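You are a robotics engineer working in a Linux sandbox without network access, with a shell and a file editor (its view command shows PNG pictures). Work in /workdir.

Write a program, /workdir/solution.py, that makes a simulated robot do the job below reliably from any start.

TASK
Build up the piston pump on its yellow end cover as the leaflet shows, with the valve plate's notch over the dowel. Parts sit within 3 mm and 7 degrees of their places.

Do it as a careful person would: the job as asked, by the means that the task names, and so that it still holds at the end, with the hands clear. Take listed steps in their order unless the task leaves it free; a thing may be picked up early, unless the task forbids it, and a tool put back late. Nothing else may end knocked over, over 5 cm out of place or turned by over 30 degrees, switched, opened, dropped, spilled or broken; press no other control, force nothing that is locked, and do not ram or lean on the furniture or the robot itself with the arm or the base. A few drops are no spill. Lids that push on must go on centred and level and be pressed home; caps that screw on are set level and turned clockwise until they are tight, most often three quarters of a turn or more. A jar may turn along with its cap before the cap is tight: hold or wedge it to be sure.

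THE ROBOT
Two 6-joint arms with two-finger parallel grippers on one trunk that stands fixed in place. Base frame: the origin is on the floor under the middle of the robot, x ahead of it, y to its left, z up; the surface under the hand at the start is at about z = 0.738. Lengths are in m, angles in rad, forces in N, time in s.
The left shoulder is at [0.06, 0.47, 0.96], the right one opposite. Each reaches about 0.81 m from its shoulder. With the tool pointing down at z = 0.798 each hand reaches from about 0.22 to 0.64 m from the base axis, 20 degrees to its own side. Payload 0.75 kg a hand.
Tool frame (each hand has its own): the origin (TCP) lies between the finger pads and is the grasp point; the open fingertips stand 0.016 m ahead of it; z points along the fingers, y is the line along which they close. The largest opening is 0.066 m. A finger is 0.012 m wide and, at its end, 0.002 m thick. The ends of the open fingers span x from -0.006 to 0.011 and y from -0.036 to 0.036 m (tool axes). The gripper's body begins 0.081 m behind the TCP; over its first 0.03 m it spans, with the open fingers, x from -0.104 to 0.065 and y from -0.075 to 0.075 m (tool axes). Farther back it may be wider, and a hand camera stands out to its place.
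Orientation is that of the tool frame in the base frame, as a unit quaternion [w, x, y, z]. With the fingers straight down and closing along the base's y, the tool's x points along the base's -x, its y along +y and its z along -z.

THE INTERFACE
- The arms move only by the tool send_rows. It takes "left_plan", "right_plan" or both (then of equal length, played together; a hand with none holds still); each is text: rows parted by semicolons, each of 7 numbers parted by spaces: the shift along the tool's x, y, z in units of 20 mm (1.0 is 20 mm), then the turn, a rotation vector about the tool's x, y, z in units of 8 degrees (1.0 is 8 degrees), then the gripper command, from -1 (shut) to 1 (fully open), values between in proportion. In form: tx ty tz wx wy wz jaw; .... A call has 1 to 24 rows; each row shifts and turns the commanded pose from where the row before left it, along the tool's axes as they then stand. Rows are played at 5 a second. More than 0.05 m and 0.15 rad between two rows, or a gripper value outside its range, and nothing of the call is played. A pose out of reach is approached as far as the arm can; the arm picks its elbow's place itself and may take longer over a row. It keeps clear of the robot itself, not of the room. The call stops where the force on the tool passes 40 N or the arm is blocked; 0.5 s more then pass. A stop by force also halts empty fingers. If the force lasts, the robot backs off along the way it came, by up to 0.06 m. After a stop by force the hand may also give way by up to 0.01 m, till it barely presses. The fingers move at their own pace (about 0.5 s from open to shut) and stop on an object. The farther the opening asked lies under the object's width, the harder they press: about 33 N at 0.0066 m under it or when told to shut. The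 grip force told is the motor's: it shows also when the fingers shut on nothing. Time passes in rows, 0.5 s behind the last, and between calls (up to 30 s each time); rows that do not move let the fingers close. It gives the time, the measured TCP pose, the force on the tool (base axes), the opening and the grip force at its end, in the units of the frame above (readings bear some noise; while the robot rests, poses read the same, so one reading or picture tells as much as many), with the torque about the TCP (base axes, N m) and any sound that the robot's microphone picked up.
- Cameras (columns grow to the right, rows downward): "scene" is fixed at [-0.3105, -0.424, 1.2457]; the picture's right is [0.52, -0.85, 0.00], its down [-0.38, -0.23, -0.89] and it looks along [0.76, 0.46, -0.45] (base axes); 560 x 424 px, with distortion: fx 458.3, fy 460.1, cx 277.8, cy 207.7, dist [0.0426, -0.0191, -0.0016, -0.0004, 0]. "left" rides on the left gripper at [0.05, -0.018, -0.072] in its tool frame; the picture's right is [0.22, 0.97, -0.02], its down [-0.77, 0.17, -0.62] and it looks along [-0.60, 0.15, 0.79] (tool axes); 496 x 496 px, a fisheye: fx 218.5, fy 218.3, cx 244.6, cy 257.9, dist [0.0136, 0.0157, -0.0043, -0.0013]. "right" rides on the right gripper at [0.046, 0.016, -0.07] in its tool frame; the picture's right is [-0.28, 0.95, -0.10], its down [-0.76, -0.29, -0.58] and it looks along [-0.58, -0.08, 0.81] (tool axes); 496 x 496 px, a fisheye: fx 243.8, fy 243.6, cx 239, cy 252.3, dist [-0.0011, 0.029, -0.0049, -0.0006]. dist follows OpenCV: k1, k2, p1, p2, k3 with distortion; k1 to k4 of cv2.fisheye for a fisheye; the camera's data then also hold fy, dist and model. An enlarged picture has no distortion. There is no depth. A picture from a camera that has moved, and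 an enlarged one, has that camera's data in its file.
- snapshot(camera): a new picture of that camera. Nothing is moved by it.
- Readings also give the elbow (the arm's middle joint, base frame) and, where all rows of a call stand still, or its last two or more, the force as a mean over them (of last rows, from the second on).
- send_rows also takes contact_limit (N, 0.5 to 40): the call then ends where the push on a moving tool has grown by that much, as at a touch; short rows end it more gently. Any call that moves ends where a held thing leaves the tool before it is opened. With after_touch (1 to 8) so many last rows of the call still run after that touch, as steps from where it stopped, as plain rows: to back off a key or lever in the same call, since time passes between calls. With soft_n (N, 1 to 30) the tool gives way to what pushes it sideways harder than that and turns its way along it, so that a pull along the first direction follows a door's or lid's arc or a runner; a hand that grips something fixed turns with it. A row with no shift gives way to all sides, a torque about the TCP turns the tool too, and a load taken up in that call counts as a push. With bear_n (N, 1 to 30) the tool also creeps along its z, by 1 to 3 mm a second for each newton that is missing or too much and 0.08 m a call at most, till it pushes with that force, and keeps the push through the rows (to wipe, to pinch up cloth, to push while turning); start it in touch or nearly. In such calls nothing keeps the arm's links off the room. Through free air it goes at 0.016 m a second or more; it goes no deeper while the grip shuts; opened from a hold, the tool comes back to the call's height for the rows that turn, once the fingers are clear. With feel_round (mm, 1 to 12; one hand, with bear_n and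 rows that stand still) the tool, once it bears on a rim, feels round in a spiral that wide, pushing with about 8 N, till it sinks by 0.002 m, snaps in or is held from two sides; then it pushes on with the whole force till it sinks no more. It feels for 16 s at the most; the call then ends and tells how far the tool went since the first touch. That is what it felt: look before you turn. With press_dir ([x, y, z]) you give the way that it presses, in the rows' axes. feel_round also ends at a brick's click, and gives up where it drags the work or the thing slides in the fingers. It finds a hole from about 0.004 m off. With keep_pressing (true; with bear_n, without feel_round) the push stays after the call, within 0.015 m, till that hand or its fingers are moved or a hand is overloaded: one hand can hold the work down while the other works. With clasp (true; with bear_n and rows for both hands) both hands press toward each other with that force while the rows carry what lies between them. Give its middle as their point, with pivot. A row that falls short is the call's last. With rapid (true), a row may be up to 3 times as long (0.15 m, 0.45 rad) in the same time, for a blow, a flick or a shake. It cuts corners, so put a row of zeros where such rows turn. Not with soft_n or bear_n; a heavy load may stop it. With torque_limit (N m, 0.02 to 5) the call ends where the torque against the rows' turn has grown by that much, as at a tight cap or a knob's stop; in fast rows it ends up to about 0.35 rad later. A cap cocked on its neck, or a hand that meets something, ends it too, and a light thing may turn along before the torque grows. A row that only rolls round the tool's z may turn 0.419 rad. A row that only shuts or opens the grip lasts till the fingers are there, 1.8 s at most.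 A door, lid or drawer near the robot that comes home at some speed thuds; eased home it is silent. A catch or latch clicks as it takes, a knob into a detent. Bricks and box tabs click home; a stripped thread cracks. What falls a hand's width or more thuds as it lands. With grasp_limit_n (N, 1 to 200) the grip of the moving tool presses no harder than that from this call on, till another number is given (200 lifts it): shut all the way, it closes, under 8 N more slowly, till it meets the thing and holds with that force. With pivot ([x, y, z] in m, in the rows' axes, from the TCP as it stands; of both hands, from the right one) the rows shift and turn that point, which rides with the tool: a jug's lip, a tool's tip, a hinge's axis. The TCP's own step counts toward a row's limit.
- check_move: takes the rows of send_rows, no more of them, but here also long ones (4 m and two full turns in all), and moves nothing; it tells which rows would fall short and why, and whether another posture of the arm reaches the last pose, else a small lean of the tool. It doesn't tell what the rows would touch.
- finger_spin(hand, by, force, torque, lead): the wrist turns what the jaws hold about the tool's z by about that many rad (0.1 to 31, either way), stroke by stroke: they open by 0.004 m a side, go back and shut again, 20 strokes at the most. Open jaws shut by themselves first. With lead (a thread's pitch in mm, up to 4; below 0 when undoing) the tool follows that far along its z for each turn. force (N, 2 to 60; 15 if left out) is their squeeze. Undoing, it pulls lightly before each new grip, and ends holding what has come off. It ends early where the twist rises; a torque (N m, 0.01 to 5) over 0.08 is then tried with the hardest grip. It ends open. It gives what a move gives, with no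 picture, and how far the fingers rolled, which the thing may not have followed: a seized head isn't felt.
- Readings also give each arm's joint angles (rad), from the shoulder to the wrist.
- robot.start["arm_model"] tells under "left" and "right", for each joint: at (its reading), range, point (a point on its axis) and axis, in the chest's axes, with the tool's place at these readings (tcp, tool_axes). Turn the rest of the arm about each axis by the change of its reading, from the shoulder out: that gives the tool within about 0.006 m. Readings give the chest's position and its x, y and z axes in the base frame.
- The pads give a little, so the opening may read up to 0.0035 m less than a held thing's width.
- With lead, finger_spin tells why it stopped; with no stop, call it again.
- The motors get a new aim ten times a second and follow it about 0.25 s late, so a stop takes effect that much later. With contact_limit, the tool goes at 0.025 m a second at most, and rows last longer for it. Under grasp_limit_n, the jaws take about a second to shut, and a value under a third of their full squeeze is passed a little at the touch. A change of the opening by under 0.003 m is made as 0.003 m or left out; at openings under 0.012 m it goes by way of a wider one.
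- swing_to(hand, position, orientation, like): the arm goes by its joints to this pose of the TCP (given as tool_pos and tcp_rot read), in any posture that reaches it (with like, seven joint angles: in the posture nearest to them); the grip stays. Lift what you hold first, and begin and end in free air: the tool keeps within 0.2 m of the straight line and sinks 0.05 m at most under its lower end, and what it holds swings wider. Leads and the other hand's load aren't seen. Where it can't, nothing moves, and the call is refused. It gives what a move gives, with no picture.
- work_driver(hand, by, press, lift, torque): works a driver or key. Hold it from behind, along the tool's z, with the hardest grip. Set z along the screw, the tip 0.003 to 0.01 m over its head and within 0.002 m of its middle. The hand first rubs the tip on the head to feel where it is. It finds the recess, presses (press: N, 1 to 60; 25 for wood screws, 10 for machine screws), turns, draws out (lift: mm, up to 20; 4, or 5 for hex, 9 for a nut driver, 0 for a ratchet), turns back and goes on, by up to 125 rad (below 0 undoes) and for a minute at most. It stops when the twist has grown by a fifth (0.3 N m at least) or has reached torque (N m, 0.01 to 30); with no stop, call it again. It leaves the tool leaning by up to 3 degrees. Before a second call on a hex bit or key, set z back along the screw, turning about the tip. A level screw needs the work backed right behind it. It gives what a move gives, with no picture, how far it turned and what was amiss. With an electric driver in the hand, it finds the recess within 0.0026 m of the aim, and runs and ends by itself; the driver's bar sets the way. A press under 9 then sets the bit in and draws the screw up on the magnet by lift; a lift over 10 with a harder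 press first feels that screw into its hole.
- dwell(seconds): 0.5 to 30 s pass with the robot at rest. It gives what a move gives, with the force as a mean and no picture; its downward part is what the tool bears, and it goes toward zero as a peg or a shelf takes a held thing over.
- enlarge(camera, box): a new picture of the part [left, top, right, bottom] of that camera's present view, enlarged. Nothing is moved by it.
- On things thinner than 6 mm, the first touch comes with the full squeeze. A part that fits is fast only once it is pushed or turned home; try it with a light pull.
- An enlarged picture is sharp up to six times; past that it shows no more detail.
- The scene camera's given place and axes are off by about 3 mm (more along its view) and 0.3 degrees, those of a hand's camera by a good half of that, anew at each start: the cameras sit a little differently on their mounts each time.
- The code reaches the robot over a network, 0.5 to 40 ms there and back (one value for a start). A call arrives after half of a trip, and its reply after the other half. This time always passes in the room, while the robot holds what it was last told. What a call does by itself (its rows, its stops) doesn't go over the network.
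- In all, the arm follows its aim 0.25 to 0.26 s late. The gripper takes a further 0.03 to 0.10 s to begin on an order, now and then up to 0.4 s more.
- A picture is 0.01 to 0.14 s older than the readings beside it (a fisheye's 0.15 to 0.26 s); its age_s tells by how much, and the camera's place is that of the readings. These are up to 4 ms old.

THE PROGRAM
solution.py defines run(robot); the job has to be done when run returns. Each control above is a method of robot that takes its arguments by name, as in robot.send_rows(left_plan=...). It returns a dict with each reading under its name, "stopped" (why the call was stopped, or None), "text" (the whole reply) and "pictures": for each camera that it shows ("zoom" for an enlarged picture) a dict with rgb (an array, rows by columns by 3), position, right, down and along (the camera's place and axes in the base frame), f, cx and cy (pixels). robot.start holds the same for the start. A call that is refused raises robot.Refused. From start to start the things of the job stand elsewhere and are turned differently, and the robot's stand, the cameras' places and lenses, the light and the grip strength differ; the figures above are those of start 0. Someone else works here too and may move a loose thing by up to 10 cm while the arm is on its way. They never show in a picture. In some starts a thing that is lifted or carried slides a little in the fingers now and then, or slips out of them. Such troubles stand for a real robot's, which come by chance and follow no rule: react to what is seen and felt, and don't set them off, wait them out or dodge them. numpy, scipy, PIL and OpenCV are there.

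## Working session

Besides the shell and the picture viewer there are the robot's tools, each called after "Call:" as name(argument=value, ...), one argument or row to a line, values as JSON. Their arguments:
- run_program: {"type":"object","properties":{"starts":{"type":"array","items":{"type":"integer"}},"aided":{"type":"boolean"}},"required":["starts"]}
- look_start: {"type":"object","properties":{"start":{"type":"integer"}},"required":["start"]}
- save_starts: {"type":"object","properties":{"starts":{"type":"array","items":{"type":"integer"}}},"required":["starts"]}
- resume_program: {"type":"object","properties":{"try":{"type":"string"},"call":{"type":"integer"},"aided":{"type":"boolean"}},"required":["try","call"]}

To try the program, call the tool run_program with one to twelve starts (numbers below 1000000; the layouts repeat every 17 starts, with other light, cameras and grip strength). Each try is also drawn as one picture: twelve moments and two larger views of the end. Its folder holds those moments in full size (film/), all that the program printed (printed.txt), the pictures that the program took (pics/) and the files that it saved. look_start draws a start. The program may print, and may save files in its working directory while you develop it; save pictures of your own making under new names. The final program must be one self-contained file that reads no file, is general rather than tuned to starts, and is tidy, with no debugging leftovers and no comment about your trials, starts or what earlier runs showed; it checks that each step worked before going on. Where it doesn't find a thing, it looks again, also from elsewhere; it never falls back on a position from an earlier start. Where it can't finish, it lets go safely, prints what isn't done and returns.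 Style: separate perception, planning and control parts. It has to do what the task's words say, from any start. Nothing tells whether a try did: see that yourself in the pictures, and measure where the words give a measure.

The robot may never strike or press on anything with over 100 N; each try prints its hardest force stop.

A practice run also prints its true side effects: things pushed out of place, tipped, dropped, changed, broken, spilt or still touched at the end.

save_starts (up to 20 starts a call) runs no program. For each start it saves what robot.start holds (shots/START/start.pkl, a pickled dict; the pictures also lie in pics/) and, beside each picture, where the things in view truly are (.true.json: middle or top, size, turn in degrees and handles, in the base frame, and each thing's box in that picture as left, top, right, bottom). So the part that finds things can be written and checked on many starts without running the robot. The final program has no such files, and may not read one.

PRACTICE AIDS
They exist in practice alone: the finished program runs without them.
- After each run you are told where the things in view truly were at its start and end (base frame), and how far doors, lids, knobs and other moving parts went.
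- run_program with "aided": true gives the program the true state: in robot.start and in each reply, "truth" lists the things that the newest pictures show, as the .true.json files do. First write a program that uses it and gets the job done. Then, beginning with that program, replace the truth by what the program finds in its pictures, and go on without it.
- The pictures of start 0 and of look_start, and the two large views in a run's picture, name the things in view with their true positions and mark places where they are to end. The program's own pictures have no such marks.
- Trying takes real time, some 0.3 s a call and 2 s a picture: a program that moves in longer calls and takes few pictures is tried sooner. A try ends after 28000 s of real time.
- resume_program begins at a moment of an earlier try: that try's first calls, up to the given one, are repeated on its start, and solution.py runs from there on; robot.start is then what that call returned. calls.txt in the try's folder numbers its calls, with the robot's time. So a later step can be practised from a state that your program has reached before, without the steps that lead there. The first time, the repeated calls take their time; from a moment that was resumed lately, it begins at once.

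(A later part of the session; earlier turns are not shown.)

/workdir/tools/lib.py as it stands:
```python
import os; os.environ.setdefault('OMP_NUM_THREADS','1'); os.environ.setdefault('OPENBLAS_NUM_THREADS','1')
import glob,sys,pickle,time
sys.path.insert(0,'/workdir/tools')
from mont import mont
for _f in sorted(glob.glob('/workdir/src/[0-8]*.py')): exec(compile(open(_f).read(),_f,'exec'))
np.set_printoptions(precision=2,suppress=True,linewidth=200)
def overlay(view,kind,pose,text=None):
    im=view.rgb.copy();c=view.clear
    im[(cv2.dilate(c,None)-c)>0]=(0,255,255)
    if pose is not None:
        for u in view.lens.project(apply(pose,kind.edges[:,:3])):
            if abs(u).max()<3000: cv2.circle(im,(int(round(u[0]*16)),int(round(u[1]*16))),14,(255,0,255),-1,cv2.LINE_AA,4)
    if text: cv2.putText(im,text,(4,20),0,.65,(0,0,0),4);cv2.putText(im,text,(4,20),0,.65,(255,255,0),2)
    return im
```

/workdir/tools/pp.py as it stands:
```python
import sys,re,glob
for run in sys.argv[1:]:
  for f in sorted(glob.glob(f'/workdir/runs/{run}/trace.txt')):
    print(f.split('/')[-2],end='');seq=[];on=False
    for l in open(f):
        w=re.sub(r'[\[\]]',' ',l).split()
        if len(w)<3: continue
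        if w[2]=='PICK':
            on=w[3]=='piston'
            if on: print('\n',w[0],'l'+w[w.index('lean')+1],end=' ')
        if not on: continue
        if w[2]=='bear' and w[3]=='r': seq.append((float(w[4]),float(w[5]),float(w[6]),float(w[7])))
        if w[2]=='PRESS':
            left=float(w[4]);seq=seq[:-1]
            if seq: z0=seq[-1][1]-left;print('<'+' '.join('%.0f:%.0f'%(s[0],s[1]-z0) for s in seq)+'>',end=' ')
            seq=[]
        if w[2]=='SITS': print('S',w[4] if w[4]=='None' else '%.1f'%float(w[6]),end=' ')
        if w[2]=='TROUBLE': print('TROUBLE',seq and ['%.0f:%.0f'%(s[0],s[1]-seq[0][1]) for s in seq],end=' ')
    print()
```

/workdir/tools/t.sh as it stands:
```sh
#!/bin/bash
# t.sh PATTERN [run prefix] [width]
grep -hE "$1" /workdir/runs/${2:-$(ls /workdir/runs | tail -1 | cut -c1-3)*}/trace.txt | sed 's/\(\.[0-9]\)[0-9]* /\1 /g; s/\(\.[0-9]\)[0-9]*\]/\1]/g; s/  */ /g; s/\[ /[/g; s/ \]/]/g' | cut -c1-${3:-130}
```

Call:
run_program(
  starts=[0,7,8],
)

```text
start 0: the program ran to its end; ended at 1805 s after 1600 calls; force stops 0; side effects: none; picture: runs/043_start0/film.png
truly, at the start (base frame, m): valve plate middle [0.4, 0.194, 0.759], turned 22.0 degrees; cylinder barrel middle [0.671, 0.183, 0.759], turned -27.0 degrees; barrel spring middle [0.501, 0.265, 0.752], turned 157.0 degrees; ball guide middle [0.595, 0.38, 0.745], turned 25.0 degrees; retainer plate middle [0.38, 0.108, 0.758], turned 76.0 degrees; drive shaft middle [0.417, -0.388, 0.806], turned -79.0 degrees; thrust plate middle [0.421, 0.279, 0.76], turned -1.0 degrees; pump piston middle [0.282, -0.06, 0.765], turned -112.0 degrees; pump piston middle [0.252, -0.28, 0.765], turned -88.0 degrees; pump piston middle [0.362, -0.353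, 0.769], turned -48.0 degrees; pump piston middle [0.263, -0.355, 0.765], turned -37.0 degrees; pump piston middle [0.536, -0.181, 0.765], turned -76.0 degrees; pump piston middle [0.397, -0.164, 0.765], turned -95.0 degrees; pump piston middle [0.411, -0.347, 0.769], turned 35.0 degrees; parts board middle [0.447, 0.183, 0.748], turned -104.0 degrees; pump end cover middle [0.456, -0.071, 0.757], turned -120.0 degrees
truly, at the end (base frame, m): valve plate middle [0.453, -0.067, 0.773], turned -124.0 degrees; cylinder barrel middle [0.452, -0.066, 0.799], turned 58.0 degrees; barrel spring middle [0.452, -0.066, 0.827], turned -137.0 degrees; ball guide middle [0.452, -0.065, 0.841], turned 65.0 degrees; retainer plate middle [0.452, -0.066, 0.844], turned -147.0 degrees; drive shaft middle [0.452, -0.066, 0.813], turned -122.0 degrees; thrust plate middle [0.421, 0.281, 0.76], turned -2.0 degrees; pump piston middle [0.466, -0.052, 0.825], turned -3.0 degrees; pump piston middle [0.252, -0.28, 0.765], turned -88.0 degrees; pump piston middle [0.434, -0.072, 0.826], turned -69.0 degrees; pump piston middle [0.263, -0.355, 0.765], turned -37.0 degrees; pump piston middle [0.472, -0.068, 0.825], turned 70.0 degrees; pump piston middle [0.45, -0.046, 0.825], turned 94.0 degrees; pump piston middle [0.436, -0.055, 0.828], turned -57.0 degrees; piston block middle [0.383, -0.328, 0.752], turned -83.0 degrees; parts board middle [0.446, 0.184, 0.748], turned -104.0 degrees
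Trying again: the cylinder barrel stays 3 mm over its seat
Trying again: the retainer plate sits tight on its spigot
Trying again: the piston stays 22 mm over its seat
Trying again: the piston stays 24 mm over its seat
Trying again: the retainer plate cannot be made out on the pump
Trying again: the arm cannot go there
Trying again: the retainer plate cannot be made out on the pump
Trying again: the retainer plate cannot be made out on the pump
Trying again: the retainer plate cannot be made out on the pump
Stopping, as the retainer plate cannot be made out on the pump. Not fitted: piston, piston, thrust plate.

start 7: the program ran to its end; ended at 522 s after 406 calls; force stops 0; side effects: none; picture: runs/043_start7/film.png
truly, at the start (base frame, m): valve plate middle [0.444, 0.083, 0.764], turned 96.0 degrees; cylinder barrel middle [0.579, 0.1, 0.773], turned 24.0 degrees; barrel spring middle [0.339, -0.061, 0.748], turned 131.0 degrees; ball guide middle [0.32, 0.175, 0.75], turned -171.0 degrees; retainer plate middle [0.433, 0.17, 0.762], turned 93.0 degrees; drive shaft middle [0.514, -0.389, 0.811], turned -68.0 degrees; thrust plate middle [0.422, 0.257, 0.765], turned 63.0 degrees; pump piston middle [0.337, -0.097, 0.769], turned 75.0 degrees; pump piston middle [0.456, -0.31, 0.773], turned 119.0 degrees; pump piston middle [0.374, -0.337, 0.769], turned -86.0 degrees; pump piston middle [0.533, -0.475, 0.769], turned 144.0 degrees; pump piston middle [0.53, -0.236, 0.769], turned 100.0 degrees; pump piston middle [0.506, -0.305, 0.773], turned -66.0 degrees; pump piston middle [0.602, -0.316, 0.769], turned -28.0 degrees; parts board middle [0.48, 0.176, 0.752], turned -83.0 degrees; piston block middle [0.483, -0.329, 0.757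], turned -85.0 degrees
truly, at the end (base frame, m): valve plate middle [0.511, -0.087, 0.778], turned -93.0 degrees; cylinder barrel middle [0.511, -0.087, 0.804], turned -42.0 degrees; barrel spring middle [0.339, -0.061, 0.748], turned 131.0 degrees; ball guide middle [0.32, 0.175, 0.75], turned -171.0 degrees; retainer plate middle [0.433, 0.17, 0.762], turned 93.0 degrees; drive shaft middle [0.511, -0.087, 0.817], turned -44.0 degrees; thrust plate middle [0.422, 0.257, 0.765], turned 63.0 degrees; pump piston middle [0.337, -0.097, 0.769], turned 75.0 degrees; pump piston middle [0.456, -0.31, 0.773], turned 118.0 degrees; pump piston middle [0.374, -0.337, 0.769], turned -86.0 degrees; pump piston middle [0.533, -0.475, 0.769], turned 144.0 degrees; pump piston middle [0.53, -0.236, 0.769], turned 100.0 degrees; pump piston middle [0.505, -0.306, 0.773], turned -66.0 degrees; pump piston middle [0.602, -0.316, 0.769], turned -28.0 degrees; piston block middle [0.482, -0.329, 0.757], turned -85.0 degrees; parts board middle [0.48, 0.176, 0.752], turned -83.0 degrees
Trying again: the pump is not where it was
Trying again: the fingers do not get round the spring
Stopping, as the spring is out of reach. Not fitted: spring, ball guide, retainer plate, piston, piston, piston, piston, piston, piston, piston, thrust plate.

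start 8: the program ran to its end; ended at 1579 s after 1366 calls; force stops 0; side effects: none; picture: runs/043_start8/film.png
truly, at the start (base frame, m): valve plate middle [0.318, 0.069, 0.758], turned 165.0 degrees; cylinder barrel middle [0.295, 0.353, 0.758], turned -167.0 degrees; barrel spring middle [0.337, 0.129, 0.751], turned -56.0 degrees; ball guide middle [0.583, 0.195, 0.744], turned -78.0 degrees; retainer plate middle [0.281, 0.148, 0.756], turned 120.0 degrees; drive shaft middle [0.709, -0.261, 0.805], turned 48.0 degrees; thrust plate middle [0.246, 0.229, 0.759], turned 142.0 degrees; pump piston middle [0.555, -0.328, 0.763], turned -10.0 degrees; pump piston middle [0.541, -0.245, 0.763], turned -139.0 degrees; pump piston middle [0.596, -0.403, 0.763], turned 15.0 degrees; pump piston middle [0.719, -0.377, 0.763], turned -145.0 degrees; pump piston middle [0.643, 0.007, 0.763], turned 97.0 degrees; pump piston middle [0.658, -0.194, 0.767], turned -132.0 degrees; pump piston middle [0.612, -0.367, 0.763], turned 118.0 degrees; parts board middle [0.326, 0.169, 0.746], turned -66.0 degrees; pump end cover middle [0.558, -0.027, 0.755], turned -58.0 degrees
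truly, at the end (base frame, m): valve plate middle [0.574, -0.043, 0.772], turned -63.0 degrees; cylinder barrel middle [0.574, -0.042, 0.798], turned -58.0 degrees; ball guide middle [0.574, -0.042, 0.84], turned -64.0 degrees; retainer plate middle [0.574, -0.042, 0.842], turned -6.0 degrees; drive shaft middle [0.574, -0.042, 0.811], turned 18.0 degrees; thrust plate middle [0.575, -0.043, 0.855], turned -160.0 degrees; pump piston middle [0.576, -0.022, 0.823], turned -178.0 degrees; pump piston middle [0.591, -0.032, 0.822], turned -23.0 degrees; pump piston middle [0.564, -0.059, 0.823], turned -140.0 degrees; pump piston middle [0.561, -0.029, 0.823], turned -60.0 degrees; pump piston middle [0.555, -0.044, 0.823], turned 168.0 degrees; pump piston middle [0.581, -0.061, 0.823], turned -176.0 degrees; parts board middle [0.325, 0.169, 0.746], turned -66.0 degrees; piston block middle [0.651, -0.226, 0.751], turned -53.0 degrees
Trying again: the retainer plate does not go in
Trying again: stopped in row 8 (left hand): the held thing left the tool; the commanded pose is now the measured one
The pump is built up.
```

```bash
cd /workdir; tools/t.sh "PICK|TROUBLE|SITS|SETDOWN|INSERT .*False|ENTER False|ODD|STIR" 043_start0 110
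```

```text
 118 116/94 PICK valve plate [400.4 193.0 763.3] left lean 33 head 103 -> -39 cost 1.7 real 94 cpu 9
 179 191/156 SITS valve plate [2.8 -2. 1.4] -0.8
 179 191/156 PICK drive shaft [414.1 -390.1 870.7] right lean 27 head 48 -> 80 cost 0.0 real 156 cpu 11
 237 266/212 SITS drive shaft [0.3 -0.0 -0.2] 0.0
 237 266/212 PICK cylinder barrel [669.1 179.8 782.0] left lean 44 head 3 -> -39 cost 3.0 real 212 cpu 12
 299 351/285 SITS cylinder barrel [-0.9 1.0 2.7] -0.7
 304 353/288 SITS cylinder barrel [-1.1 0.9 2.8] -0.8
 304 353/288 TROUBLE the cylinder barrel stays 3 mm over its seat
 308 360/293 PICK cylinder barrel [456.1 -73.6 825.1] right lean 27 head 29 -> 30 cost 0.0 real 293 cpu 14
 370 447/389 SITS cylinder barrel [-1.4 0.3 1.3] -0.6
 370 447/389 PICK spring [501.4 262.9 758.4] left lean 39 head 10 -> -39 cost 2.3 real 389 cpu 16
 422 505/465 SITS spring [-1.3 1.0 3.3] 0.0
 422 505/466 PICK ball guide [596.3 376.2 753.3] left lean 39 head 45 -> -39 cost 1.7 real 466 cpu 17
 480 570/551 SITS ball guide [-0.6 1.0 2.3] -0.0
 480 570/551 PICK retainer plate [379.0 107.2 760.1] right lean 33 head 72 -> 80 cost 0.9 real 551 cpu 18
 505 618/613 TROUBLE the retainer plate sits tight on its spigot
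 511 632/625 PICK retainer plate [378.8 107.0 759.6] right lean 33 head 72 -> 80 cost 1.1 real 625 cpu 20
 566 697/696 SITS retainer plate [-0.5 -0.0 -0.0] 0.2
 575 719/712 PICK piston [533.4 -184.4 792.2] right lean 27 head 6 -> 30 cost 0.2 real 712 cpu 25
 652 797/1081 STIR [0.4 -0.1 4.6]
 689 827/1236 SITS piston [0.4 0.5 -1.0] 0.0
 697 837/1273 PICK piston [278.9 -60.9 792.3] right lean 27 head 107 -> 79 cost 0.1 real 1273 cpu 29
 751 900/1421 STIR [0.2 -1.2 2.5]
 786 929/1537 SITS piston [1.0 0.2 -0.8] -0.0
 798 945/1594 PICK piston [393.5 -165.6 792.2] right lean 27 head 87 -> 89 cost 0.2 real 1594 cpu 33
 883 1023/1868 SITS piston [0.8 0.6 -1.0] -0.0
 895 1038/1928 PICK piston [408.8 -348.2 795.7] right lean 27 head 64 -> 89 cost 0.1 real 1928 cpu 37
 987 1129/2203 SITS piston [0.8 0.2 -1.2] -0.0
 999 1145/2260 PICK piston [359.1 -354.2 795.5] right lean 33 head 66 -> 89 cost 0.2 real 2260 cpu 40
1091 1240/2579 STIR [-0.3 2.7 9.7]
1127 1266/2677 SITS piston [1.3 5.9 22.5] -0.0
1157 1289/2766 SITS piston [0.8 6.8 20.8] 0.0
1188 1313/2866 SITS piston [0.7 4.8 23.6] 0.0
1221 1338/2953 SITS piston [0.4 6.2 21.8] 0.0
1221 1338/2953 TROUBLE the piston stays 22 mm over its seat
1269 1412/3076 SITS piston [1.1 5.8 22.5] 0.0
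1300 1434/3184 SITS piston [2.1 5.5 22.8] 0.0
1340 1458/3282 SITS piston None 
1349 1462/3287 SITS piston [0.8 6.2 20.2] 0.0
1391 1487/3398 SITS piston None 
1399 1489/3403 SITS piston [1.8 5.2 23.7] -0.0
1399 1489/3403 TROUBLE the piston stays 24 mm over its seat
1416 1528/3428 PICK piston [454.1 -87.3 875.1] right lean 27 head 79 -> 89 cost 0.2 real 3428 cpu 47
1475 1596/3622 STIR [0.9 -0.0 4.5]
1512 1626/3735 SITS piston [0.2 -0.4 -1.1] 0.0
1524 1642/3783 TROUBLE the retainer plate cannot be made out on the pump
1541 1680/3804 TROUBLE the arm cannot go there
1556 1708/3822 TROUBLE the retainer plate cannot be made out on the pump
1570 1736/3838 TROUBLE the retainer plate cannot be made out on the pump
1582 1763/3853 TROUBLE the retainer plate cannot be made out on the pump
1597 1795/3872 TROUBLE the retainer plate cannot be made out on the pump
```

```bash
cd /workdir; tools/t.sh "PICK|TROUBLE|SITS|SETDOWN|INSERT .*False|ENTER False|ODD|STIR" "043_start[78]" 110; cd tools; python3 pp.py 043_start0 043_start8 | cut -c1-260
```

```text
 131 127/109 PICK valve plate [441.5 85.7 768.9] left lean 27 head -122 -> 81 cost 1.7 real 109 cpu 14
 151 158/129 SETDOWN left valve plate [330. 100. 750.6]
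 167 183/148 PICK valve plate [330.8 97.0 749.8] right lean 33 head 98 -> 66 cost 2.6 real 148 cpu 15
 213 241/192 SITS valve plate [0.3 0.1 -0.0] 0.2
 213 241/193 PICK drive shaft [515.1 -384.7 876.6] right lean 27 head 26 -> 56 cost 0.0 real 193 cpu 17
 271 309/239 SITS drive shaft [-0.0 0.2 -0.6] 0.0
 271 309/239 PICK cylinder barrel [576.5 103.9 795.7] left lean 49 head -62 -> -76 cost 3.6 real 239 cpu 18
 299 357/277 TROUBLE the pump is not where it was
 303 364/283 SETDOWN left cylinder barrel [330. 100. 787.0]
 322 394/306 PICK cylinder barrel [328.5 98.4 786.0] right lean 33 head 51 -> 16 cost 0.3 real 306 cpu 20
 381 471/384 SITS cylinder barrel [0.1 0.3 -0.1] -0.1
 381 471/384 PICK spring [337.2 -57.7 754.6] right lean 27 head 91 -> 66 cost 2.2 real 384 cpu 22
 391 486/394 ODD spring [336.2 -58.3 745.9] tilt 0.3
 399 495/400 TROUBLE the fingers do not get round the spring
 405 508/419 TROUBLE the spring is out of reach
 122 124/101 PICK piston [637.5 6.7 790.4] left lean 49 head -34 -> -35 cost 2.8 real 101 cpu 10
 141 150/117 SETDOWN left piston [410. -140. 790.3]
 157 171/134 PICK valve plate [312.0 69.8 761.8] left lean 39 head -168 -> -30 cost 2.4 real 134 cpu 10
 209 238/184 SITS valve plate [0.4 -0.1 0.0] 0.0
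 209 238/185 PICK drive shaft [704.6 -259.1 869.3] right lean 39 head 33 -> 57 cost 0.4 real 185 cpu 12
 258 304/232 SITS drive shaft [0.4 0.2 -0.4] 0.0
 258 304/232 PICK cylinder barrel [290.7 353.8 779.1] left lean 44 head -118 -> -60 cost 2.8 real 232 cpu 13
 320 389/300 SITS cylinder barrel [-0.1 -0.5 -1.0] -0.5
 320 389/301 PICK spring [331.5 129.7 757.8] right lean 39 head 91 -> 57 cost 2.0 real 301 cpu 14
 374 460/360 SITS spring [0.4 -0.3 -0.4] 0.0
 374 460/361 PICK ball guide [578.9 195.7 751.4] left lean 39 head 7 -> -30 cost 2.1 real 361 cpu 15
 433 533/444 SITS ball guide [-0.2 0.2 -0.8] 0.0
 433 533/444 PICK retainer plate [275.8 149.4 759.9] right lean 39 head 91 -> 67 cost 1.0 real 444 cpu 17
 489 606/532 ENTER False
 493 613/546 INSERT retainer plate False
 517 637/588 ENTER False
 521 644/599 INSERT retainer plate False
 521 644/599 TROUBLE the retainer plate does not go in
 525 649/604 SETDOWN right retainer plate [370. -60. 740.2]
 544 681/633 PICK retainer plate [371.5 -58.1 754.9] right lean 33 head 113 -> 57 cost 0.4 real 633 cpu 19
 607 751/723 SITS retainer plate [-0.9 -0.9 0.3] 0.1
 616 774/738 PICK piston [608.2 -365.6 790.3] right lean 39 head 46 -> 57 cost 0.2 real 738 cpu 22
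 692 855/958 SITS piston [0.2 0.9 -0.7] 0.0
 700 865/992 PICK piston [591.6 -402.1 790.3] right lean 39 head 42 -> 56 cost 0.5 real 992 cpu 24
 796 962/1436 SITS piston [0.8 0.3 -0.6] -0.0
 808 978/1494 PICK piston [538.0 -243.0 790.5] right lean 39 head 60 -> 56 cost 0.5 real 1494 cpu 27
 898 1064/1933 SITS piston [1.0 -0.0 -1.0] -0.0
 910 1080/1996 PICK piston [551.1 -326.7 790.2] right lean 39 head 51 -> 56 cost 0.5 real 1996 cpu 29
 988 1156/2407 SITS piston [0.3 0.1 -1.0] 0.0
1000 1172/2465 PICK piston [411.2 -140.0 789.7] right lean 39 head 88 -> 66 cost 0.6 real 2465 cpu 31
1077 1245/2672 SITS piston [0.2 -0.5 -1.0] -0.0
1089 1262/2730 PICK piston [654.0 -191.8 794.3] right lean 39 head 50 -> 56 cost 0.5 real 2730 cpu 32
1169 1337/3069 SITS piston [0.1 0.1 -1.2] -0.0
1181 1353/3135 PICK piston [715.5 -376.2 790.5] right lean 39 head 33 -> 56 cost 0.6 real 3135 cpu 34
1256 1425/3369 SITS piston [0.0 0.4 -1.4] 0.0
1268 1442/3425 TROUBLE stopped in row 8 (left hand): the held thing left the tool; the commanded pose is now t
1289 1480/3457 PICK thrust plate [240.5 230.1 764.7] left lean 44 head -118 -> -60 cost 2.3 real 3457 cpu 36
1364 1570/3545 SITS thrust plate [0.3 -0.6 -0.9] -0.0
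043_start0
 575 l27 <0:31 3:29 4:24 4:19 4:14 4:11 5:9 7:9 10:8> <7:9 7:8 7:9 7:8 7:9 7:8 7:8 7:8 7:8 7:8 7:8 7:8 7:8 7:8 7:8 7:5 0:4 3:3 5:-0> <0:20 4:15 4:11 5:11 7:7 8:5 10:2 11:2 13:2 15:1 17:1 19:1> S -1.1 
 697 l27 <0:27 2:21 2:17 2:13 3:10 4:9 6:8 9:8> <7:3 0:2 3:-1> <0:16 2:13 4:11 5:9 7:7 8:2 9:2 11:2 13:1 16:1 18:1 20:1> S -0.8 
 798 l27 <0:31 3:25 2:19 2:16 3:11 3:9 4:8 7:8 9:-2> <0:15 3:11 4:8 5:2 4:2 7:2 9:1 11:1 13:1 15:1 17:1 19:1> S -1.1 
 895 l27 <0:28 3:24 3:21 4:15 3:10 4:8 5:1 4:-5> <0:13 3:8 3:3 3:2 6:2 8:2 10:1 12:1 14:1 16:1 18:1> S -1.2 
 999 l33 <0:31 3:29 4:27 6:22 6:17 6:10 5:10 7:10> <7:10 7:10 7:10 7:10 7:10 7:10 7:10 7:10 7:10 7:10 7:10 7:10 7:10 7:10 7:10 7:10 0:10 3:10 5:9 8:9 11:9> <0:28 3:27 5:27 8:27 11:26 13:26 16:26 19:26> S 22.5 <0:28 3:26 5:26 7:26 10:26 13:25 15:25 18:25> S 20.
 1416 l27 <0:33 3:31 4:27 5:22 5:18 5:13 5:9 6:8 8:8> <7:6 7:5 0:4 2:3 5:-2> <0:16 3:14 4:12 6:8 6:4 7:2 8:2 11:2 13:2 16:1 18:1 20:1> S -1.2 TROUBLE [] TROUBLE [] TROUBLE [] TROUBLE [] TROUBLE [] TROUBLE [] 
043_start8
 122 l49 
 616 l39 <0:30 3:25 2:21 3:16 3:11 3:9 4:-0> <0:19 4:9 1:8 3:2 2:0 4:-0> S -0.8 
 700 l39 <0:33 3:32 5:26 4:20 4:16 4:12 4:8 5:1 4:0 6:-2> <0:18 3:11 2:9 4:7 6:2 6:1 8:-0> S -0.7 
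 808 l39 <0:31 3:22 0:22 3:16 3:11 2:5 2:0 2:-2> <0:17 4:9 2:7 3:2 4:0 5:-0> S -1.0 
 910 l39 <0:28 3:24 3:19 3:14 3:9 3:8 6:-0> <0:14 2:11 3:6 3:1 3:-0> S -1.1 
 1000 l39 <0:29 3:25 3:16 1:14 2:10 3:8 5:-1> <0:18 3:12 2:7 2:5 4:2 5:0 7:-0> S -1.1 
 1089 l39 <0:30 3:26 4:23 5:18 4:12 4:9 5:2 4:-3> <0:17 4:10 3:7 4:2 4:-0> S -1.2 
 1181 l39 <0:29 2:26 3:18 1:16 3:10 2:6 3:0 3:-3> <0:13 2:9 2:4 2:0 3:-0> S -1.4 TROUBLE [] 
```

```bash
cd /workdir; tools/t.sh "." 043_start0 120 | awk '$1>=140 && $1<=180' | grep -v " open"; tools/t.sh "rec (end|drive)|fit . (end|drive)|fit (end|drive)" 043_start0 100 | awk '$1>=200 && $1<=575'
```

```text
 140 149/121 follow [396.4 -25.9 811.7] [-1.0 0.4 -0.0]
 143 150/122 fit l valve plate q1.0 [0.2 0.1 1.0] [0.0 1.0 -0.4]
 143 150/122 HELD valve plate True [0.6 -0.1 0.9] [0.7 0.2 -0.7] tilt 1.5 M 0.10
 144 150/123 fit l end cover q1.0 [-0.3 0.0 -0.5] [-0.2 -0.0 -0.1]
 144 150/123 rec end cover [453.3 -71.8 769.3] -121.2 dz 0.0
 145 153/124 follow [446.6 -65.9 806.4] [-1.5 -0.3 0.4]
 147 153/125 fit l valve plate q0.9 [0.0 -0.0 0.0] [0.1 -0.2 0.0]
 147 153/125 HELD valve plate True [-0.1 0.1 -0.1] [-0.0 0.0 -0.0] tilt 0.2 M 0.09
 148 154/126 step [-0.4 0.6 -1.4] [0.1 -0.4 -0.1] f 0.9
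 149 155/127 step [-0.0 -0.6 1.3] [-0.1 -0.0 -0.0] f 1.9
 150 156/128 step [-0.3 -0.6 1.3] [-0.1 -0.1 -0.0] f 1.4
 151 157/129 step [0.5 -0.2 1.1] [-0.1 -0.0 -0.1] f 1.4
 152 158/129 step [0.6 -0.0 0.7] [-0.1 -0.1 0.] f 0.7
 152 158/129 APPROACH [0.6 -0.0 0.7]
 153 159/130 step [0.9 -0.5 -1.3] [-0.0 -0.3 0.0] f 1.6
 154 160/131 step [2. -2.7 3.9] [-0.3 0.3 -0.] f 1.2
 155 162/132 step [1.9 -2.6 4.0] [-0.4 0.5 0.0] f 2.3
 156 163/133 step [2.0 -2.7 2.9] [-0.4 0.5 0.0] f 1.5
 157 165/134 step [2.0 -2.7 4.4] [-0.4 0.5 0.0] f 1.8
 158 166/136 step [2.1 -2.8 5.9] [-0.4 0.6 0.1] f 2.0
 159 168/137 step [2.6 -2.8 4.9] [-0.5 0.9 0.1] f 3.8
 160 169/138 step [2.6 -2.8 2.2] [-0.5 0.9 0.0] f 2.4
 161 170/139 step [2.8 -2.9 3.2] [-0.5 1.1 0.1] f 4.1
 162 172/140 step [2.8 -3.0 4.7] [-0.5 1.1 0.1] f 4.3
 163 173/141 step [2.8 -2.9 4.7] [-0.5 1.1 0.1] f 3.6
 164 175/143 step [2.8 -2.9 4.7] [-0.5 1.1 0.1] f 3.7
 165 176/144 step [2.8 -2.9 4.7] [-0.5 1.1 0.1] f 3.3
 165 176/144 LOWER 1.5 f 0.7 -> 3.3
 165 176/144 ENTER True
 166 178/145 step [2.0 -2.1 2.0] [-0.4 0.7 -0.0] f 2.9
 167 179/146 step [2.0 -2.1 3.5] [-0.4 0.7 -0.0] f 1.9
 168 180/147 step [2. -2.1 5.] [-0.4 0.7 -0.0] f 3.3
 169 182/148 step [2. -2.1 5.] [-0.4 0.7 -0.0] f 4.8
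 170 183/149 step [2. -2.1 5.] [-0.4 0.7 -0.0] f 4.7
 171 184/151 step [2.3 -2.2 4.8] [-0.5 1.1 0.1] f 9.3
 171 184/151 LOWER 1.6 f 3.3 -> 9.3
 171 184/151 INSERT valve plate True
 173 187/152 follow [447.5 -68.0 800.4] [0.0 -0.2 -3.8]
 174 188/153 follow [447.5 -68.2 826.6] [-0.4 -1.4 -0.2]
 175 189/154 follow [406.2 -57.7 899.3] [0.3 0.6 1.9]
 178 191/155 fit l end cover q1.0 [-0.1 -0.1 0.3] [0.2 0.0 0.2]
 178 191/155 rec end cover [453.2 -71.5 769.2] -121.0 dz 0.1
 179 191/156 fit l valve plate q0.9 [0.2 3.6 1.0] [-1.8 -0.0 -0.8]
 179 191/156 SITS valve plate [2.8 -2. 1.4] -0.8
 179 191/156 CHECKPOINT ck drive shaft
 179 191/156 PICK drive shaft [414.1 -390.1 870.7] right lean 27 head 48 -> 80 cost 0.0 real 156 cpu 11
 180 195/158 follow [396.6 400.2 979.2] [0.2 -4.6 -2.2]
 207 235/187 fit r drive shaft q0.9 [0.0 0.1 2.0] [0.0 -0.0 0.]
 208 235/187 fit r end cover q1.0 [-0.6 1.4 0.6] [0.0 -0.1 -0.1]
 208 235/187 rec end cover [454.3 -71.7 769.6] -121.0 dz 0.2
 212 238/190 fit r drive shaft q0.8 [-0.0 -0.0 0.0] [0.0 -0.0 -0.]
 236 266/212 fit r end cover q0.9 [-0.3 -0.3 0.2] [-0.0 -0.0 0.0]
 236 266/212 rec end cover [454.1 -71.3 769.6] -121.0 dz 0.1
 237 266/212 fit r drive shaft q0.9 [-0.1 0.2 -0.2] [-0.0 -0.0 0.]
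 266 312/246 fit end cover None
 267 312/246 fit l drive shaft q0.9 [0.1 0.8 -0.6] [-0.0 0.0 0.]
 267 312/246 rec drive shaft [455.2 -72.2 877.8] -121.0 dz -0.2
 297 351/284 fit l end cover q1.0 [0.3 0.2 0.6] [0.1 0.0 0.1]
 297 351/284 rec end cover [454.2 -71.7 770.1] -120.8 dz 0.1
 298 351/284 fit l drive shaft q0.8 [0.8 3.3 -0.8] [-0.3 0.0 -0.]
 298 351/284 rec drive shaft [457.4 -74.4 877.6] -121.0 dz -0.6
 302 353/287 fit l end cover q1.0 [0.4 -0.1 0.3] [0.0 -0.0 -0.1]
 302 353/287 rec end cover [453.9 -72.1 770.2] -121.0 dz 0.1
 303 353/287 fit l drive shaft q0.8 [0.1 0.0 -0.4] [-0.4 0.0 -0.]
 303 353/287 rec drive shaft [457.3 -74.6 877.5] -121.0 dz -0.3
 308 360/292 fit r end cover q1.0 [-0.1 -0.1 -0.0] [0.1 0.0 -0.0]
 308 360/292 rec end cover [453.9 -71.9 770.0] -121.0 dz 0.0
 340 412/349 fit r end cover q0.9 [-0.4 0.4 0.1] [0.0 -0.0 0.]
 340 412/349 rec end cover [454.4 -71.9 770.0] -121.0 dz 0.1
 341 412/350 fit r drive shaft q0.9 [-1.3 -4.0 -0.0] [-0.0 -0.0 -0.]
 341 412/350 rec drive shaft [454.5 -71.3 877.7] -121.0 dz -0.2
 368 447/388 fit r end cover q0.8 [-0.3 -0.3 0.2] [0.1 0.0 -0.0]
 368 447/388 rec end cover [454.1 -71.5 770.0] -121.0 dz 0.1
 369 447/388 fit r drive shaft q0.8 [-1.9 4.5 -0.6] [-0.2 -0.0 0.]
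 369 447/388 rec drive shaft [459.3 -72.1 877.5] -121.0 dz -0.4
 394 475/417 fit l end cover q0.9 [-0.0 -0.1 -0.1] [0.1 0.1 0.1]
 394 475/417 rec end cover [454.1 -71.5 769.5] -120.9 dz 0.3
 395 475/418 fit l drive shaft q0.8 [0.5 0.7 -1.3] [-0.5 -0.1 -0.]
 395 475/418 rec drive shaft [459.3 -72.7 876.9] -121.0 dz -0.6
 419 505/464 fit l end cover q0.9 [0.1 -0.1 0.2] [0.0 0.0 0.0]
 419 505/464 rec end cover [453.9 -71.5 769.6] -120.9 dz 0.1
 420 505/464 fit l drive shaft q0.9 [1.2 0.1 -0.6] [-0.4 -0.0 -0.]
 420 505/464 rec drive shaft [458.6 -73.6 876.9] -121.0 dz -0.5
 448 537/494 fit l end cover q0.9 [0.0 -0.1 0.4] [0.0 0.1 -0.0]
 448 537/494 rec end cover [453.9 -71.5 769.5] -121.0 dz 0.4
 449 537/494 fit l drive shaft q0.9 [0.3 0.6 -0.9] [-0.5 -0.0 0.]
 449 537/494 rec drive shaft [458.7 -73.9 876.7] -121.0 dz -0.7
 478 570/550 fit l end cover q0.9 [0.0 0.2 -0.0] [0.1 -0.0 0.1]
 478 570/550 rec end cover [454.1 -71.7 769.5] -120.9 dz -0.0
 479 570/550 fit l drive shaft q0.9 [0.9 0.3 -0.5] [-0.4 0.0 0.]
 479 570/550 rec drive shaft [458.3 -74.8 876.6] -121.0 dz -0.4
 511 632/624 fit r end cover q1.0 [-0.1 0.3 -0.2] [0.1 0.1 -0.1]
 511 632/624 rec end cover [454.4 -71.7 769.3] -121.0 dz -0.1
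 539 674/658 fit r end cover q0.8 [0.4 0.3 0.0] [-0.0 0.0 0.0]
 539 674/658 rec end cover [454.4 -72.2 769.5] -120.9 dz -0.1
 540 674/658 fit r drive shaft q0.9 [0.2 0.2 0.8] [-0.4 0.0 -0.]
 540 674/658 rec drive shaft [458.5 -74.8 877.] -121.0 dz 0.5
 563 697/695 fit r end cover q1.0 [-0.3 -0.2 -0.2] [-0.0 -0.0 0.0]
 563 697/695 rec end cover [454.4 -71.8 769.3] -120.9 dz -0.1
 564 697/695 fit r drive shaft q0.9 [-1.1 -1.9 0.2] [-0.2 -0.0 -0.]
 564 697/695 rec drive shaft [457.4 -72.7 877.1] -121.0 dz 0.1
```

```bash
cd /workdir; tools/t.sh "." 043_start7 120 | awk '($1>=288 && $1<=299) || ($1>=383 && $1<=392)' | grep -v " open"; tools/t.sh "." 043_start8 120 | awk '$1>=462 && $1<=489' | grep -v " open"; cd tools; python3 fits.py 043_start7 '297<=c<=299 or 385<=c<=391'
```

```text
 290 344/260 bear l 0.0 786.7 [-2.4 -5.9 0.0] -2.9
 291 346/264 step [-3.8 4.1 -10.0] [-0.2 -1.6 -0.9] f -8.8
 292 349/267 step [-3.3 3.0 -14.7] [-0.2 -1.5 -0.4] f -11.2
 293 352/270 step [-3.4 0.8 -13.0] [-0.3 -1.2 -0.1] f -11.7
 294 354/272 follow [564.0 122.3 850.9] [-3.6 2.8 -16.0]
 295 356/274 follow [490. -9.0 935.1] [-2.3 1.0 -11.7]
 297 357/276 fit l cylinder barrel q0.9 [-0.0 0.4 -0.0] [-1.8 -1.0 -0.4]
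 297 357/276 HELD cylinder barrel True [-0.9 1.9 -0.3] [-0.2 -0.3 -0.1] tilt 1.5 M 0.04
 298 357/276 fit end cover None
 299 357/277 fit drive shaft None
 299 357/277 TROUBLE the pump is not where it was
 299 357/277 RECOVER
 299 357/277 CHECKPOINT rk cylinder barrel
 383 481/390 follow [337.4 -65.8 829.8] [-0.2 -2.5 -1.7]
 386 482/391 fit r spring q0.9 [-0.0 -0.2 0.4] [-0.1 0.2 0.]
 386 482/391 rec spring [337.4 -57.9 755.2] 0.0 dz -0.1
 387 484/392 follow [337.5 -66.0 796.8] [1.8 -0.0 2.5]
 388 485/393 follow [337.5 -66.0 781.8] [1.3 -0.8 -0.1]
 390 486/394 fit r spring q0.6 [1.4 0.0 0.5] [-0.1 -0.2 -0.]
 391 486/394 fit r spring q0.7 [-1.1 -0.4 -9.2] [-0.2 -0.3 -0.]
 391 486/394 ODD spring [336.2 -58.3 745.9] tilt 0.3
 392 487/395 step [0.4 -0.7 0.3] [-0.3 0.4 0.3] f 2.0
 462 575/485 follow [549.0 -34.8 898.3] [-0.3 1.9 3.7]
 464 576/486 fit r retainer plate q0.9 [-0.0 0.0 0.1] [-0.5 -0.5 0.2]
 464 576/486 HELD retainer plate True [-0.3 -0.4 -0.5] [0.1 -0.0 -0.1] tilt 0.7 M 0.11
 465 578/487 step [0.3 1.6 2.2] [-0.3 0.2 -0.3] f 1.9
 466 579/489 step [-0.1 -0.3 0.1] [-0.3 0.2 -0.2] f 1.8
 467 580/490 step [-0.0 -0.7 -1.2] [-0.0 -0.1 0.0] f 0.4
 468 581/491 step [0.3 -1.0 1.0] [0.0 -0.1 0.2] f 1.7
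 469 582/493 step [1.2 -0.9 0.4] [-0.0 -0.0 0.2] f 0.9
 470 583/494 step [2.2 -1.2 0.2] [-0.5 0.1 0.4] f 1.5
 471 584/495 step [0.6 0.8 1.3] [-0.6 0.2 0.3] f 1.9
 472 585/496 step [0.8 0.7 0.5] [-0.6 0.3 0.5] f 1.6
 473 587/497 step [-0.1 1.8 -0.4] [-0.1 0.0 -0.1] f -3.4
 474 588/499 step [-0.5 -0.7 0.5] [-0.3 0.7 -0.1] f -1.6
 475 589/500 step [-0.5 1.6 0.0] [-0.0 0.0 -0.4] f -0.7
 476 590/501 step [0.6 -1.0 -0.1] [0.2 -0.0 -0.5] f 0.7
 477 591/502 step [0.6 -0.7 1.9] [0.3 0.0 -0.5] f 1.4
 478 592/503 step [0.9 -0.4 -0.1] [0.2 0.0 -0.6] f 0.5
 479 593/505 step [-0.5 0.5 0.2] [0.2 0.1 -0.5] f -4.2
 480 594/506 step [-0.5 -0.6 1.0] [-0.1 0.4 -0.1] f -2.3
 481 595/507 step [-0.3 -0.2 0.5] [-0.2 -0.0 -0.1] f 0.1
 482 596/508 step [0.1 -0.0 -0.4] [-0.1 -0.2 -0.0] f 1.0
 483 597/509 step [0.4 -0.0 -0.1] [-0.2 -0.2 -0.0] f 0.8
 483 597/509 APPROACH [0.4 -0.0 0.8]
 484 598/510 step [0.6 0.5 1.1] [-0.1 -0.2 0.1] f 0.1
 485 600/514 step [2.7 2.1 4.1] [-0.5 1. 0.0] f 7.0
 486 601/519 step [2.7 2.2 5.5] [-0.5 1.0 0.0] f 5.3
 487 603/523 step [2.9 2.7 6.8] [-0.6 1.3 0.0] f 8.5
 487 603/523 LOWER 5.4 f 0.8 -> 8.5
 488 604/527 step [-1. 0.3 -3.1] [0.1 -0.4 -0.1] f -3.9
 489 606/532 step [-1.1 0.6 -4.7] [0.2 -0.4 -0.1] f -4.3
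 489 606/532 ENTER False
6
```

View /workdir/v/a.png

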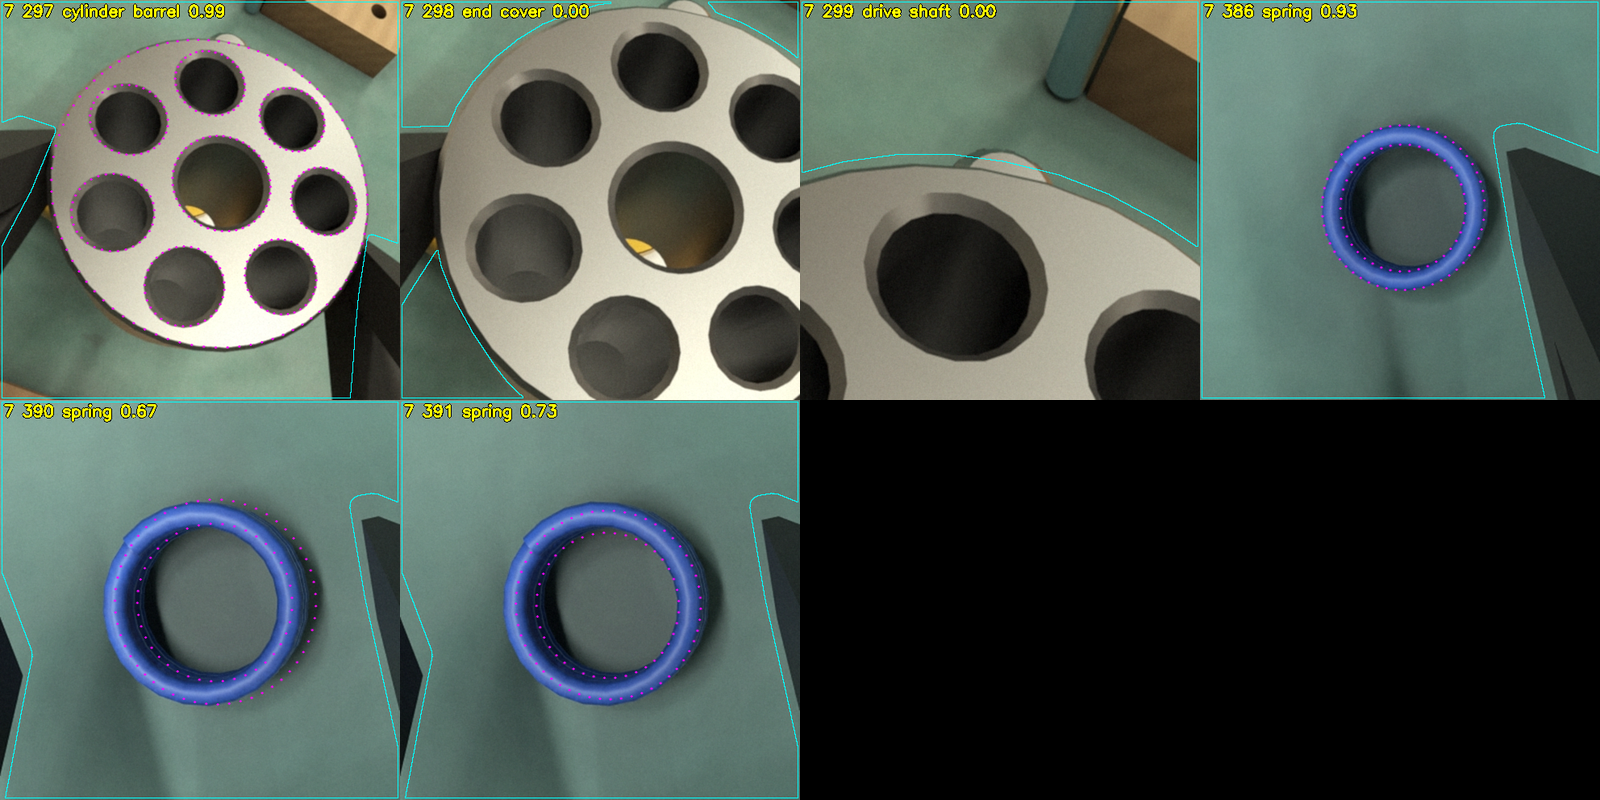

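```bash
cd /workdir; tools/t.sh "." 043_start8 120 | awk '($1>=509 && $1<=517)|| ($1>=526 && $1<=548) || ($1>=588 && $1<=603)' | grep -v " open" | cut -d' ' -f2,4-
```

```text
509 step [-0.5 0.1 -1.6] [-0.0 -0.2 -0.0] f 0.6
509 APPROACH [-0.5 0.1 -0.6]
510 step [0.0 0.9 3.0] [-0.1 0.0 -0.0] f 2.8
511 step [0.3 1.1 4.0] [-0.2 0.0 -0.0] f 3.8
512 step [0.9 1.5 5.4] [-0.2 0.1 -0.0] f 4.1
513 step [1.8 2.5 5.9] [-0.5 1.1 -0.2] f 9.0
514 step [1.7 2.3 3.6] [-0.5 1.0 -0.3] f 7.1
515 step [1.6 2.2 5.0] [-0.5 1.1 -0.3] f 8.4
515 LOWER 4.1 f 0.6 -> 8.4
516 step [-0.8 -0.5 -3.6] [0.2 -0.6 -0.0] f -4.0
517 step [-1.1 -0.4 -5.6] [0.2 -0.4 -0.0] f -5.1
517 ENTER False
528 follow [361.3 -54.6 823.6] [-1.8 -5.9 -8.5]
529 follow [361.3 -54.6 778.6] [1.2 -3.0 -3.2]
532 fit r retainer plate q1.0 [0.1 0.0 0.6] [-10.3 3.1 0.4]
532 HELD retainer plate True [0.2 -10.8 -0.1] [0.4 0.1 -0.4] tilt 10.9 M 0.12
533 follow [361.0 -54.2 766.0] [0.9 -0.7 -1.0]
534 step [0.4 -0.5 1.2] [-0.0 -0.1 0.1] f 2.4
535 step [0.8 0.0 1.1] [-0.0 -0.0 0.1] f 4.9
536 step [1.1 1.4 6.1] [0.0 -0.0 0.2] f 9.8
537 step [1.5 1.8 7.8] [0.1 0.0 -0.0] f 13.4
537 LOWER 15.9 f 2.6 -> 13.4
539 follow [362.9 -51.7 772.5] [0.0 0.7 0.4]
540 follow [362.9 -50.9 847.9] [0.4 0.9 0.1]
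541 follow [532.8 -15. 916.8] [-3.6 5.3 3.5]
544 fit r end cover q1.0 [0.2 -0.1 0.5] [0.0 -0.0 -0.0]
544 rec end cover [552.6 -26.5 767.6] -57.9 dz 0.1
544 CHECKPOINT ck retainer plate
544 PICK retainer plate [371.5 -58.1 754.9] right lean 33 head 113 -> 57 cost 0.4 real 633 cpu 19
546 follow [375.0 -66.3 821.0] [3.7 -2.7 0.2]
548 fit r retainer plate q1.0 [-1.0 2.0 -13.3] [-1.5 -0.0 0.2]
548 rec retainer plate [373.9 -57.6 741.0] -105.2 dz 0.4
588 step [-0.0 0.3 1.4] [-0.2 0.6 0.3] f 1.7
589 step [0.2 0.4 1.7] [-0.2 0.7 0.3] f 1.6
590 step [0.2 0.4 3.2] [-0.2 0.7 0.3] f 2.4
591 step [0.3 0.4 3.8] [-0.2 0.7 0.4] f 2.6
591 LOWER 0.6 f 0.5 -> 2.6
591 ENTER True
592 step [0.4 0.6 3.1] [-0.3 0.8 0.1] f 3.3
593 step [0.3 0.7 3.9] [-0.3 0.7 0.1] f 2.8
594 step [0.3 0.7 2.7] [-0.3 0.7 0.1] f 2.9
595 step [0.3 0.7 4.2] [-0.3 0.7 0.1] f 3.4
596 step [0.6 0.8 5.6] [-0.3 0.7 0.1] f 3.5
597 step [0.7 1.0 5.8] [-0.3 0.8 0.2] f 4.5
598 step [0.7 1.1 5.7] [-0.3 0.8 0.2] f 3.2
599 step [1.0 1.4 5.8] [-0.2 0.7 0.1] f 4.0
599 LOWER 2.7 f 2.6 -> 4.0
599 INSERT retainer plate True
601 follow [550.2 -28.8 875.4] [1.0 -0.0 2.6]
602 follow [514.1 -51.0 896.2] [-0.1 -0.3 0.1]
```

```bash
cd /workdir/tools; cat > pl.py <<'E'
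import sys,re,glob
# lateral miss of the head when the tip reaches the barrel, against the force needed there
for run in sys.argv[1:]:
  for f in sorted(glob.glob(f'/workdir/runs/{run}/trace.txt')):
    print(f.split('/')[-2],end=': ');seq=[];on=False
    for l in open(f):
        w=re.sub(r'[\[\]]',' ',l).split()
        if len(w)<3: continue
        if w[2]=='PICK': on=w[3]=='piston';seq=[]
        if not on: continue
        if w[2]=='bear' and w[3]=='r': seq.append([float(x) for x in w[4:8]])
        if w[2]=='PRESS':
            left=float(w[4]);seq=seq[:-1]
            if seq and left<12:
                z0=seq[-1][1]-left;i=[k for k,s in enumerate(seq) if s[1]-z0<11.5][0]
                print('(%.1f,%.1f) f%.0f>%.0f%s |'%(seq[i][2],seq[i][3],seq[i][0],max(s[0] for s in seq[i:]),'!%.0f'%left if left>2 else ''),end=' ');on=False
            seq=[]
    print()
E
python3 pl.py '040*' '043*' | grep '|'; python3 fits.py 043_start0 'c in (1524,1556,1570) or (1120<=c<=1127 and k!="piston") or c==1127 or (1505<=c<=1523 and k[:3]=="rot")'; cd ..; for r in runs/040*; do grep -B3 "INSERT valve" $r/trace.txt | grep -B1 LOWER | tr '\n' ' ' | sed 's/  */ /g' | cut -c1-150; echo; done
```

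```text
040_start12: (1.4,0.4) f2>6 | (0.9,0.4) f4>5 | (-0.1,0.2) f4>9 | (0.3,-0.0) f3>10 | (-1.6,-0.0) f4>10 | 
040_start14: (0.3,-0.2) f3>3 | (0.3,-1.8) f4>8 | (1.0,0.6) f4>13!10 | 
040_start3: (1.0,-0.1) f3>10 | (0.1,-0.6) f5>5 | (0.2,0.3) f3>12 | (0.0,0.1) f6>13 | (-0.2,0.1) f4>12 | (-0.5,-0.0) f4>10 | (0.3,0.4) f5>10 | 
040_start8: (0.8,-0.1) f2>2 | (-0.5,0.4) f4>6 | (-3.5,-8.4) f15>15 | 
040_start9: (0.6,-0.5) f4>7 | (0.2,0.2) f2>7 | (0.8,-0.6) f2>7 | (-1.3,-3.6) f3>3 | (0.5,0.6) f3>4 | (0.3,0.5) f5>7 | (0.5,-1.6) f2>7 | 
043_start0: (0.5,-0.3) f4>10!8 | (0.9,0.8) f3>9!8 | (0.6,-0.1) f3>9 | (0.5,-0.1) f3>5 | (-0.1,2.8) f6>7!10 | (0.7,0.5) f5>8!8 | 
043_start8: (0.6,-0.0) f3>4 | (-0.0,-0.6) f4>6 | (-0.2,-1.1) f3>3 | (0.7,-0.2) f3>6 | (0.6,-0.2) f2>5 | (-0.5,-1.1) f4>5 | (0.4,-0.7) f3>3 | 
8
 252 246/249 step [-0.21 0.08 -0.57] [-0.59 0.79 0.36] f 0.3 252 246/249 LOWER -0.3 f 1.3 -> 0.3 252 246/249 LOWER 0.2 f 0.3 -> 0.3 

 162 166/167 step [ 0.21 -0.38 0.27] [0.33 0.37 0.02] f 0.8 162 166/167 LOWER -0.0 f 1.5 -> 0.8 162 166/167 LOWER 0.5 f 0.8 -> 0.8 

 225 238/242 step [ 1.1 -0.84 5.09] [0.03 0.9 0.08] f 10.1 225 238/242 LOWER 1.8 f 7.7 -> 10.1 

 153 172/170 step [ 0.14 -0.5 1.67] [-0.05 0.28 0.23] f 2.2 153 172/170 LOWER -0.1 f 1.5 -> 2.2 153 172/170 LOWER 0.4 f 2.2 -> 2.2 

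 171 180/177 LOWER 4.1 f 2.2 -> 8.6 -- -- 190 200/200 LOWER 4.2 f 1.2 -> 7.7 -- -- 211 222/228 LOWER 4.1 f 0.2 -> 8.1 

 231 240/232 step [-0.49 -0.48 -0.16] [0.26 0.2 0.14] f 1.5 231 240/232 LOWER -0.5 f 1.6 -> 1.5 231 240/232 LOWER 0.0 f 1.5 -> 1.5 

 224 224/226 step [ 0.71 -1.58 4.84] [-0.27 0.07 -0.07] f 8.3 224 224/226 LOWER 1.5 f 10.3 -> 8.3 

 161 174/171 step [ 0.74 -1.19 4.45] [-0.42 0.19 -0.23] f 8.1 161 174/171 LOWER 1.1 f 7.6 -> 8.1 

 167 180/179 step [0.55 0.25 0.44] [-0.04 -0.56 0.13] f 0.8 167 180/179 LOWER 0.1 f 0.0 -> 0.8 167 180/179 LOWER 0.6 f 0.8 -> 0.8 


 202 230/223 step [ 1.05 -1.12 2.58] [-0.02 0.83 0.41] f 5.1 202 230/223 LOWER 0.8 f 4.5 -> 5.1 

 163 180/175 step [-0.34 -0.41 1.74] [ 0.19 -0.11 -0.3 ] f 4.1 163 180/175 LOWER -0.1 f 1.0 -> 4.1 
```

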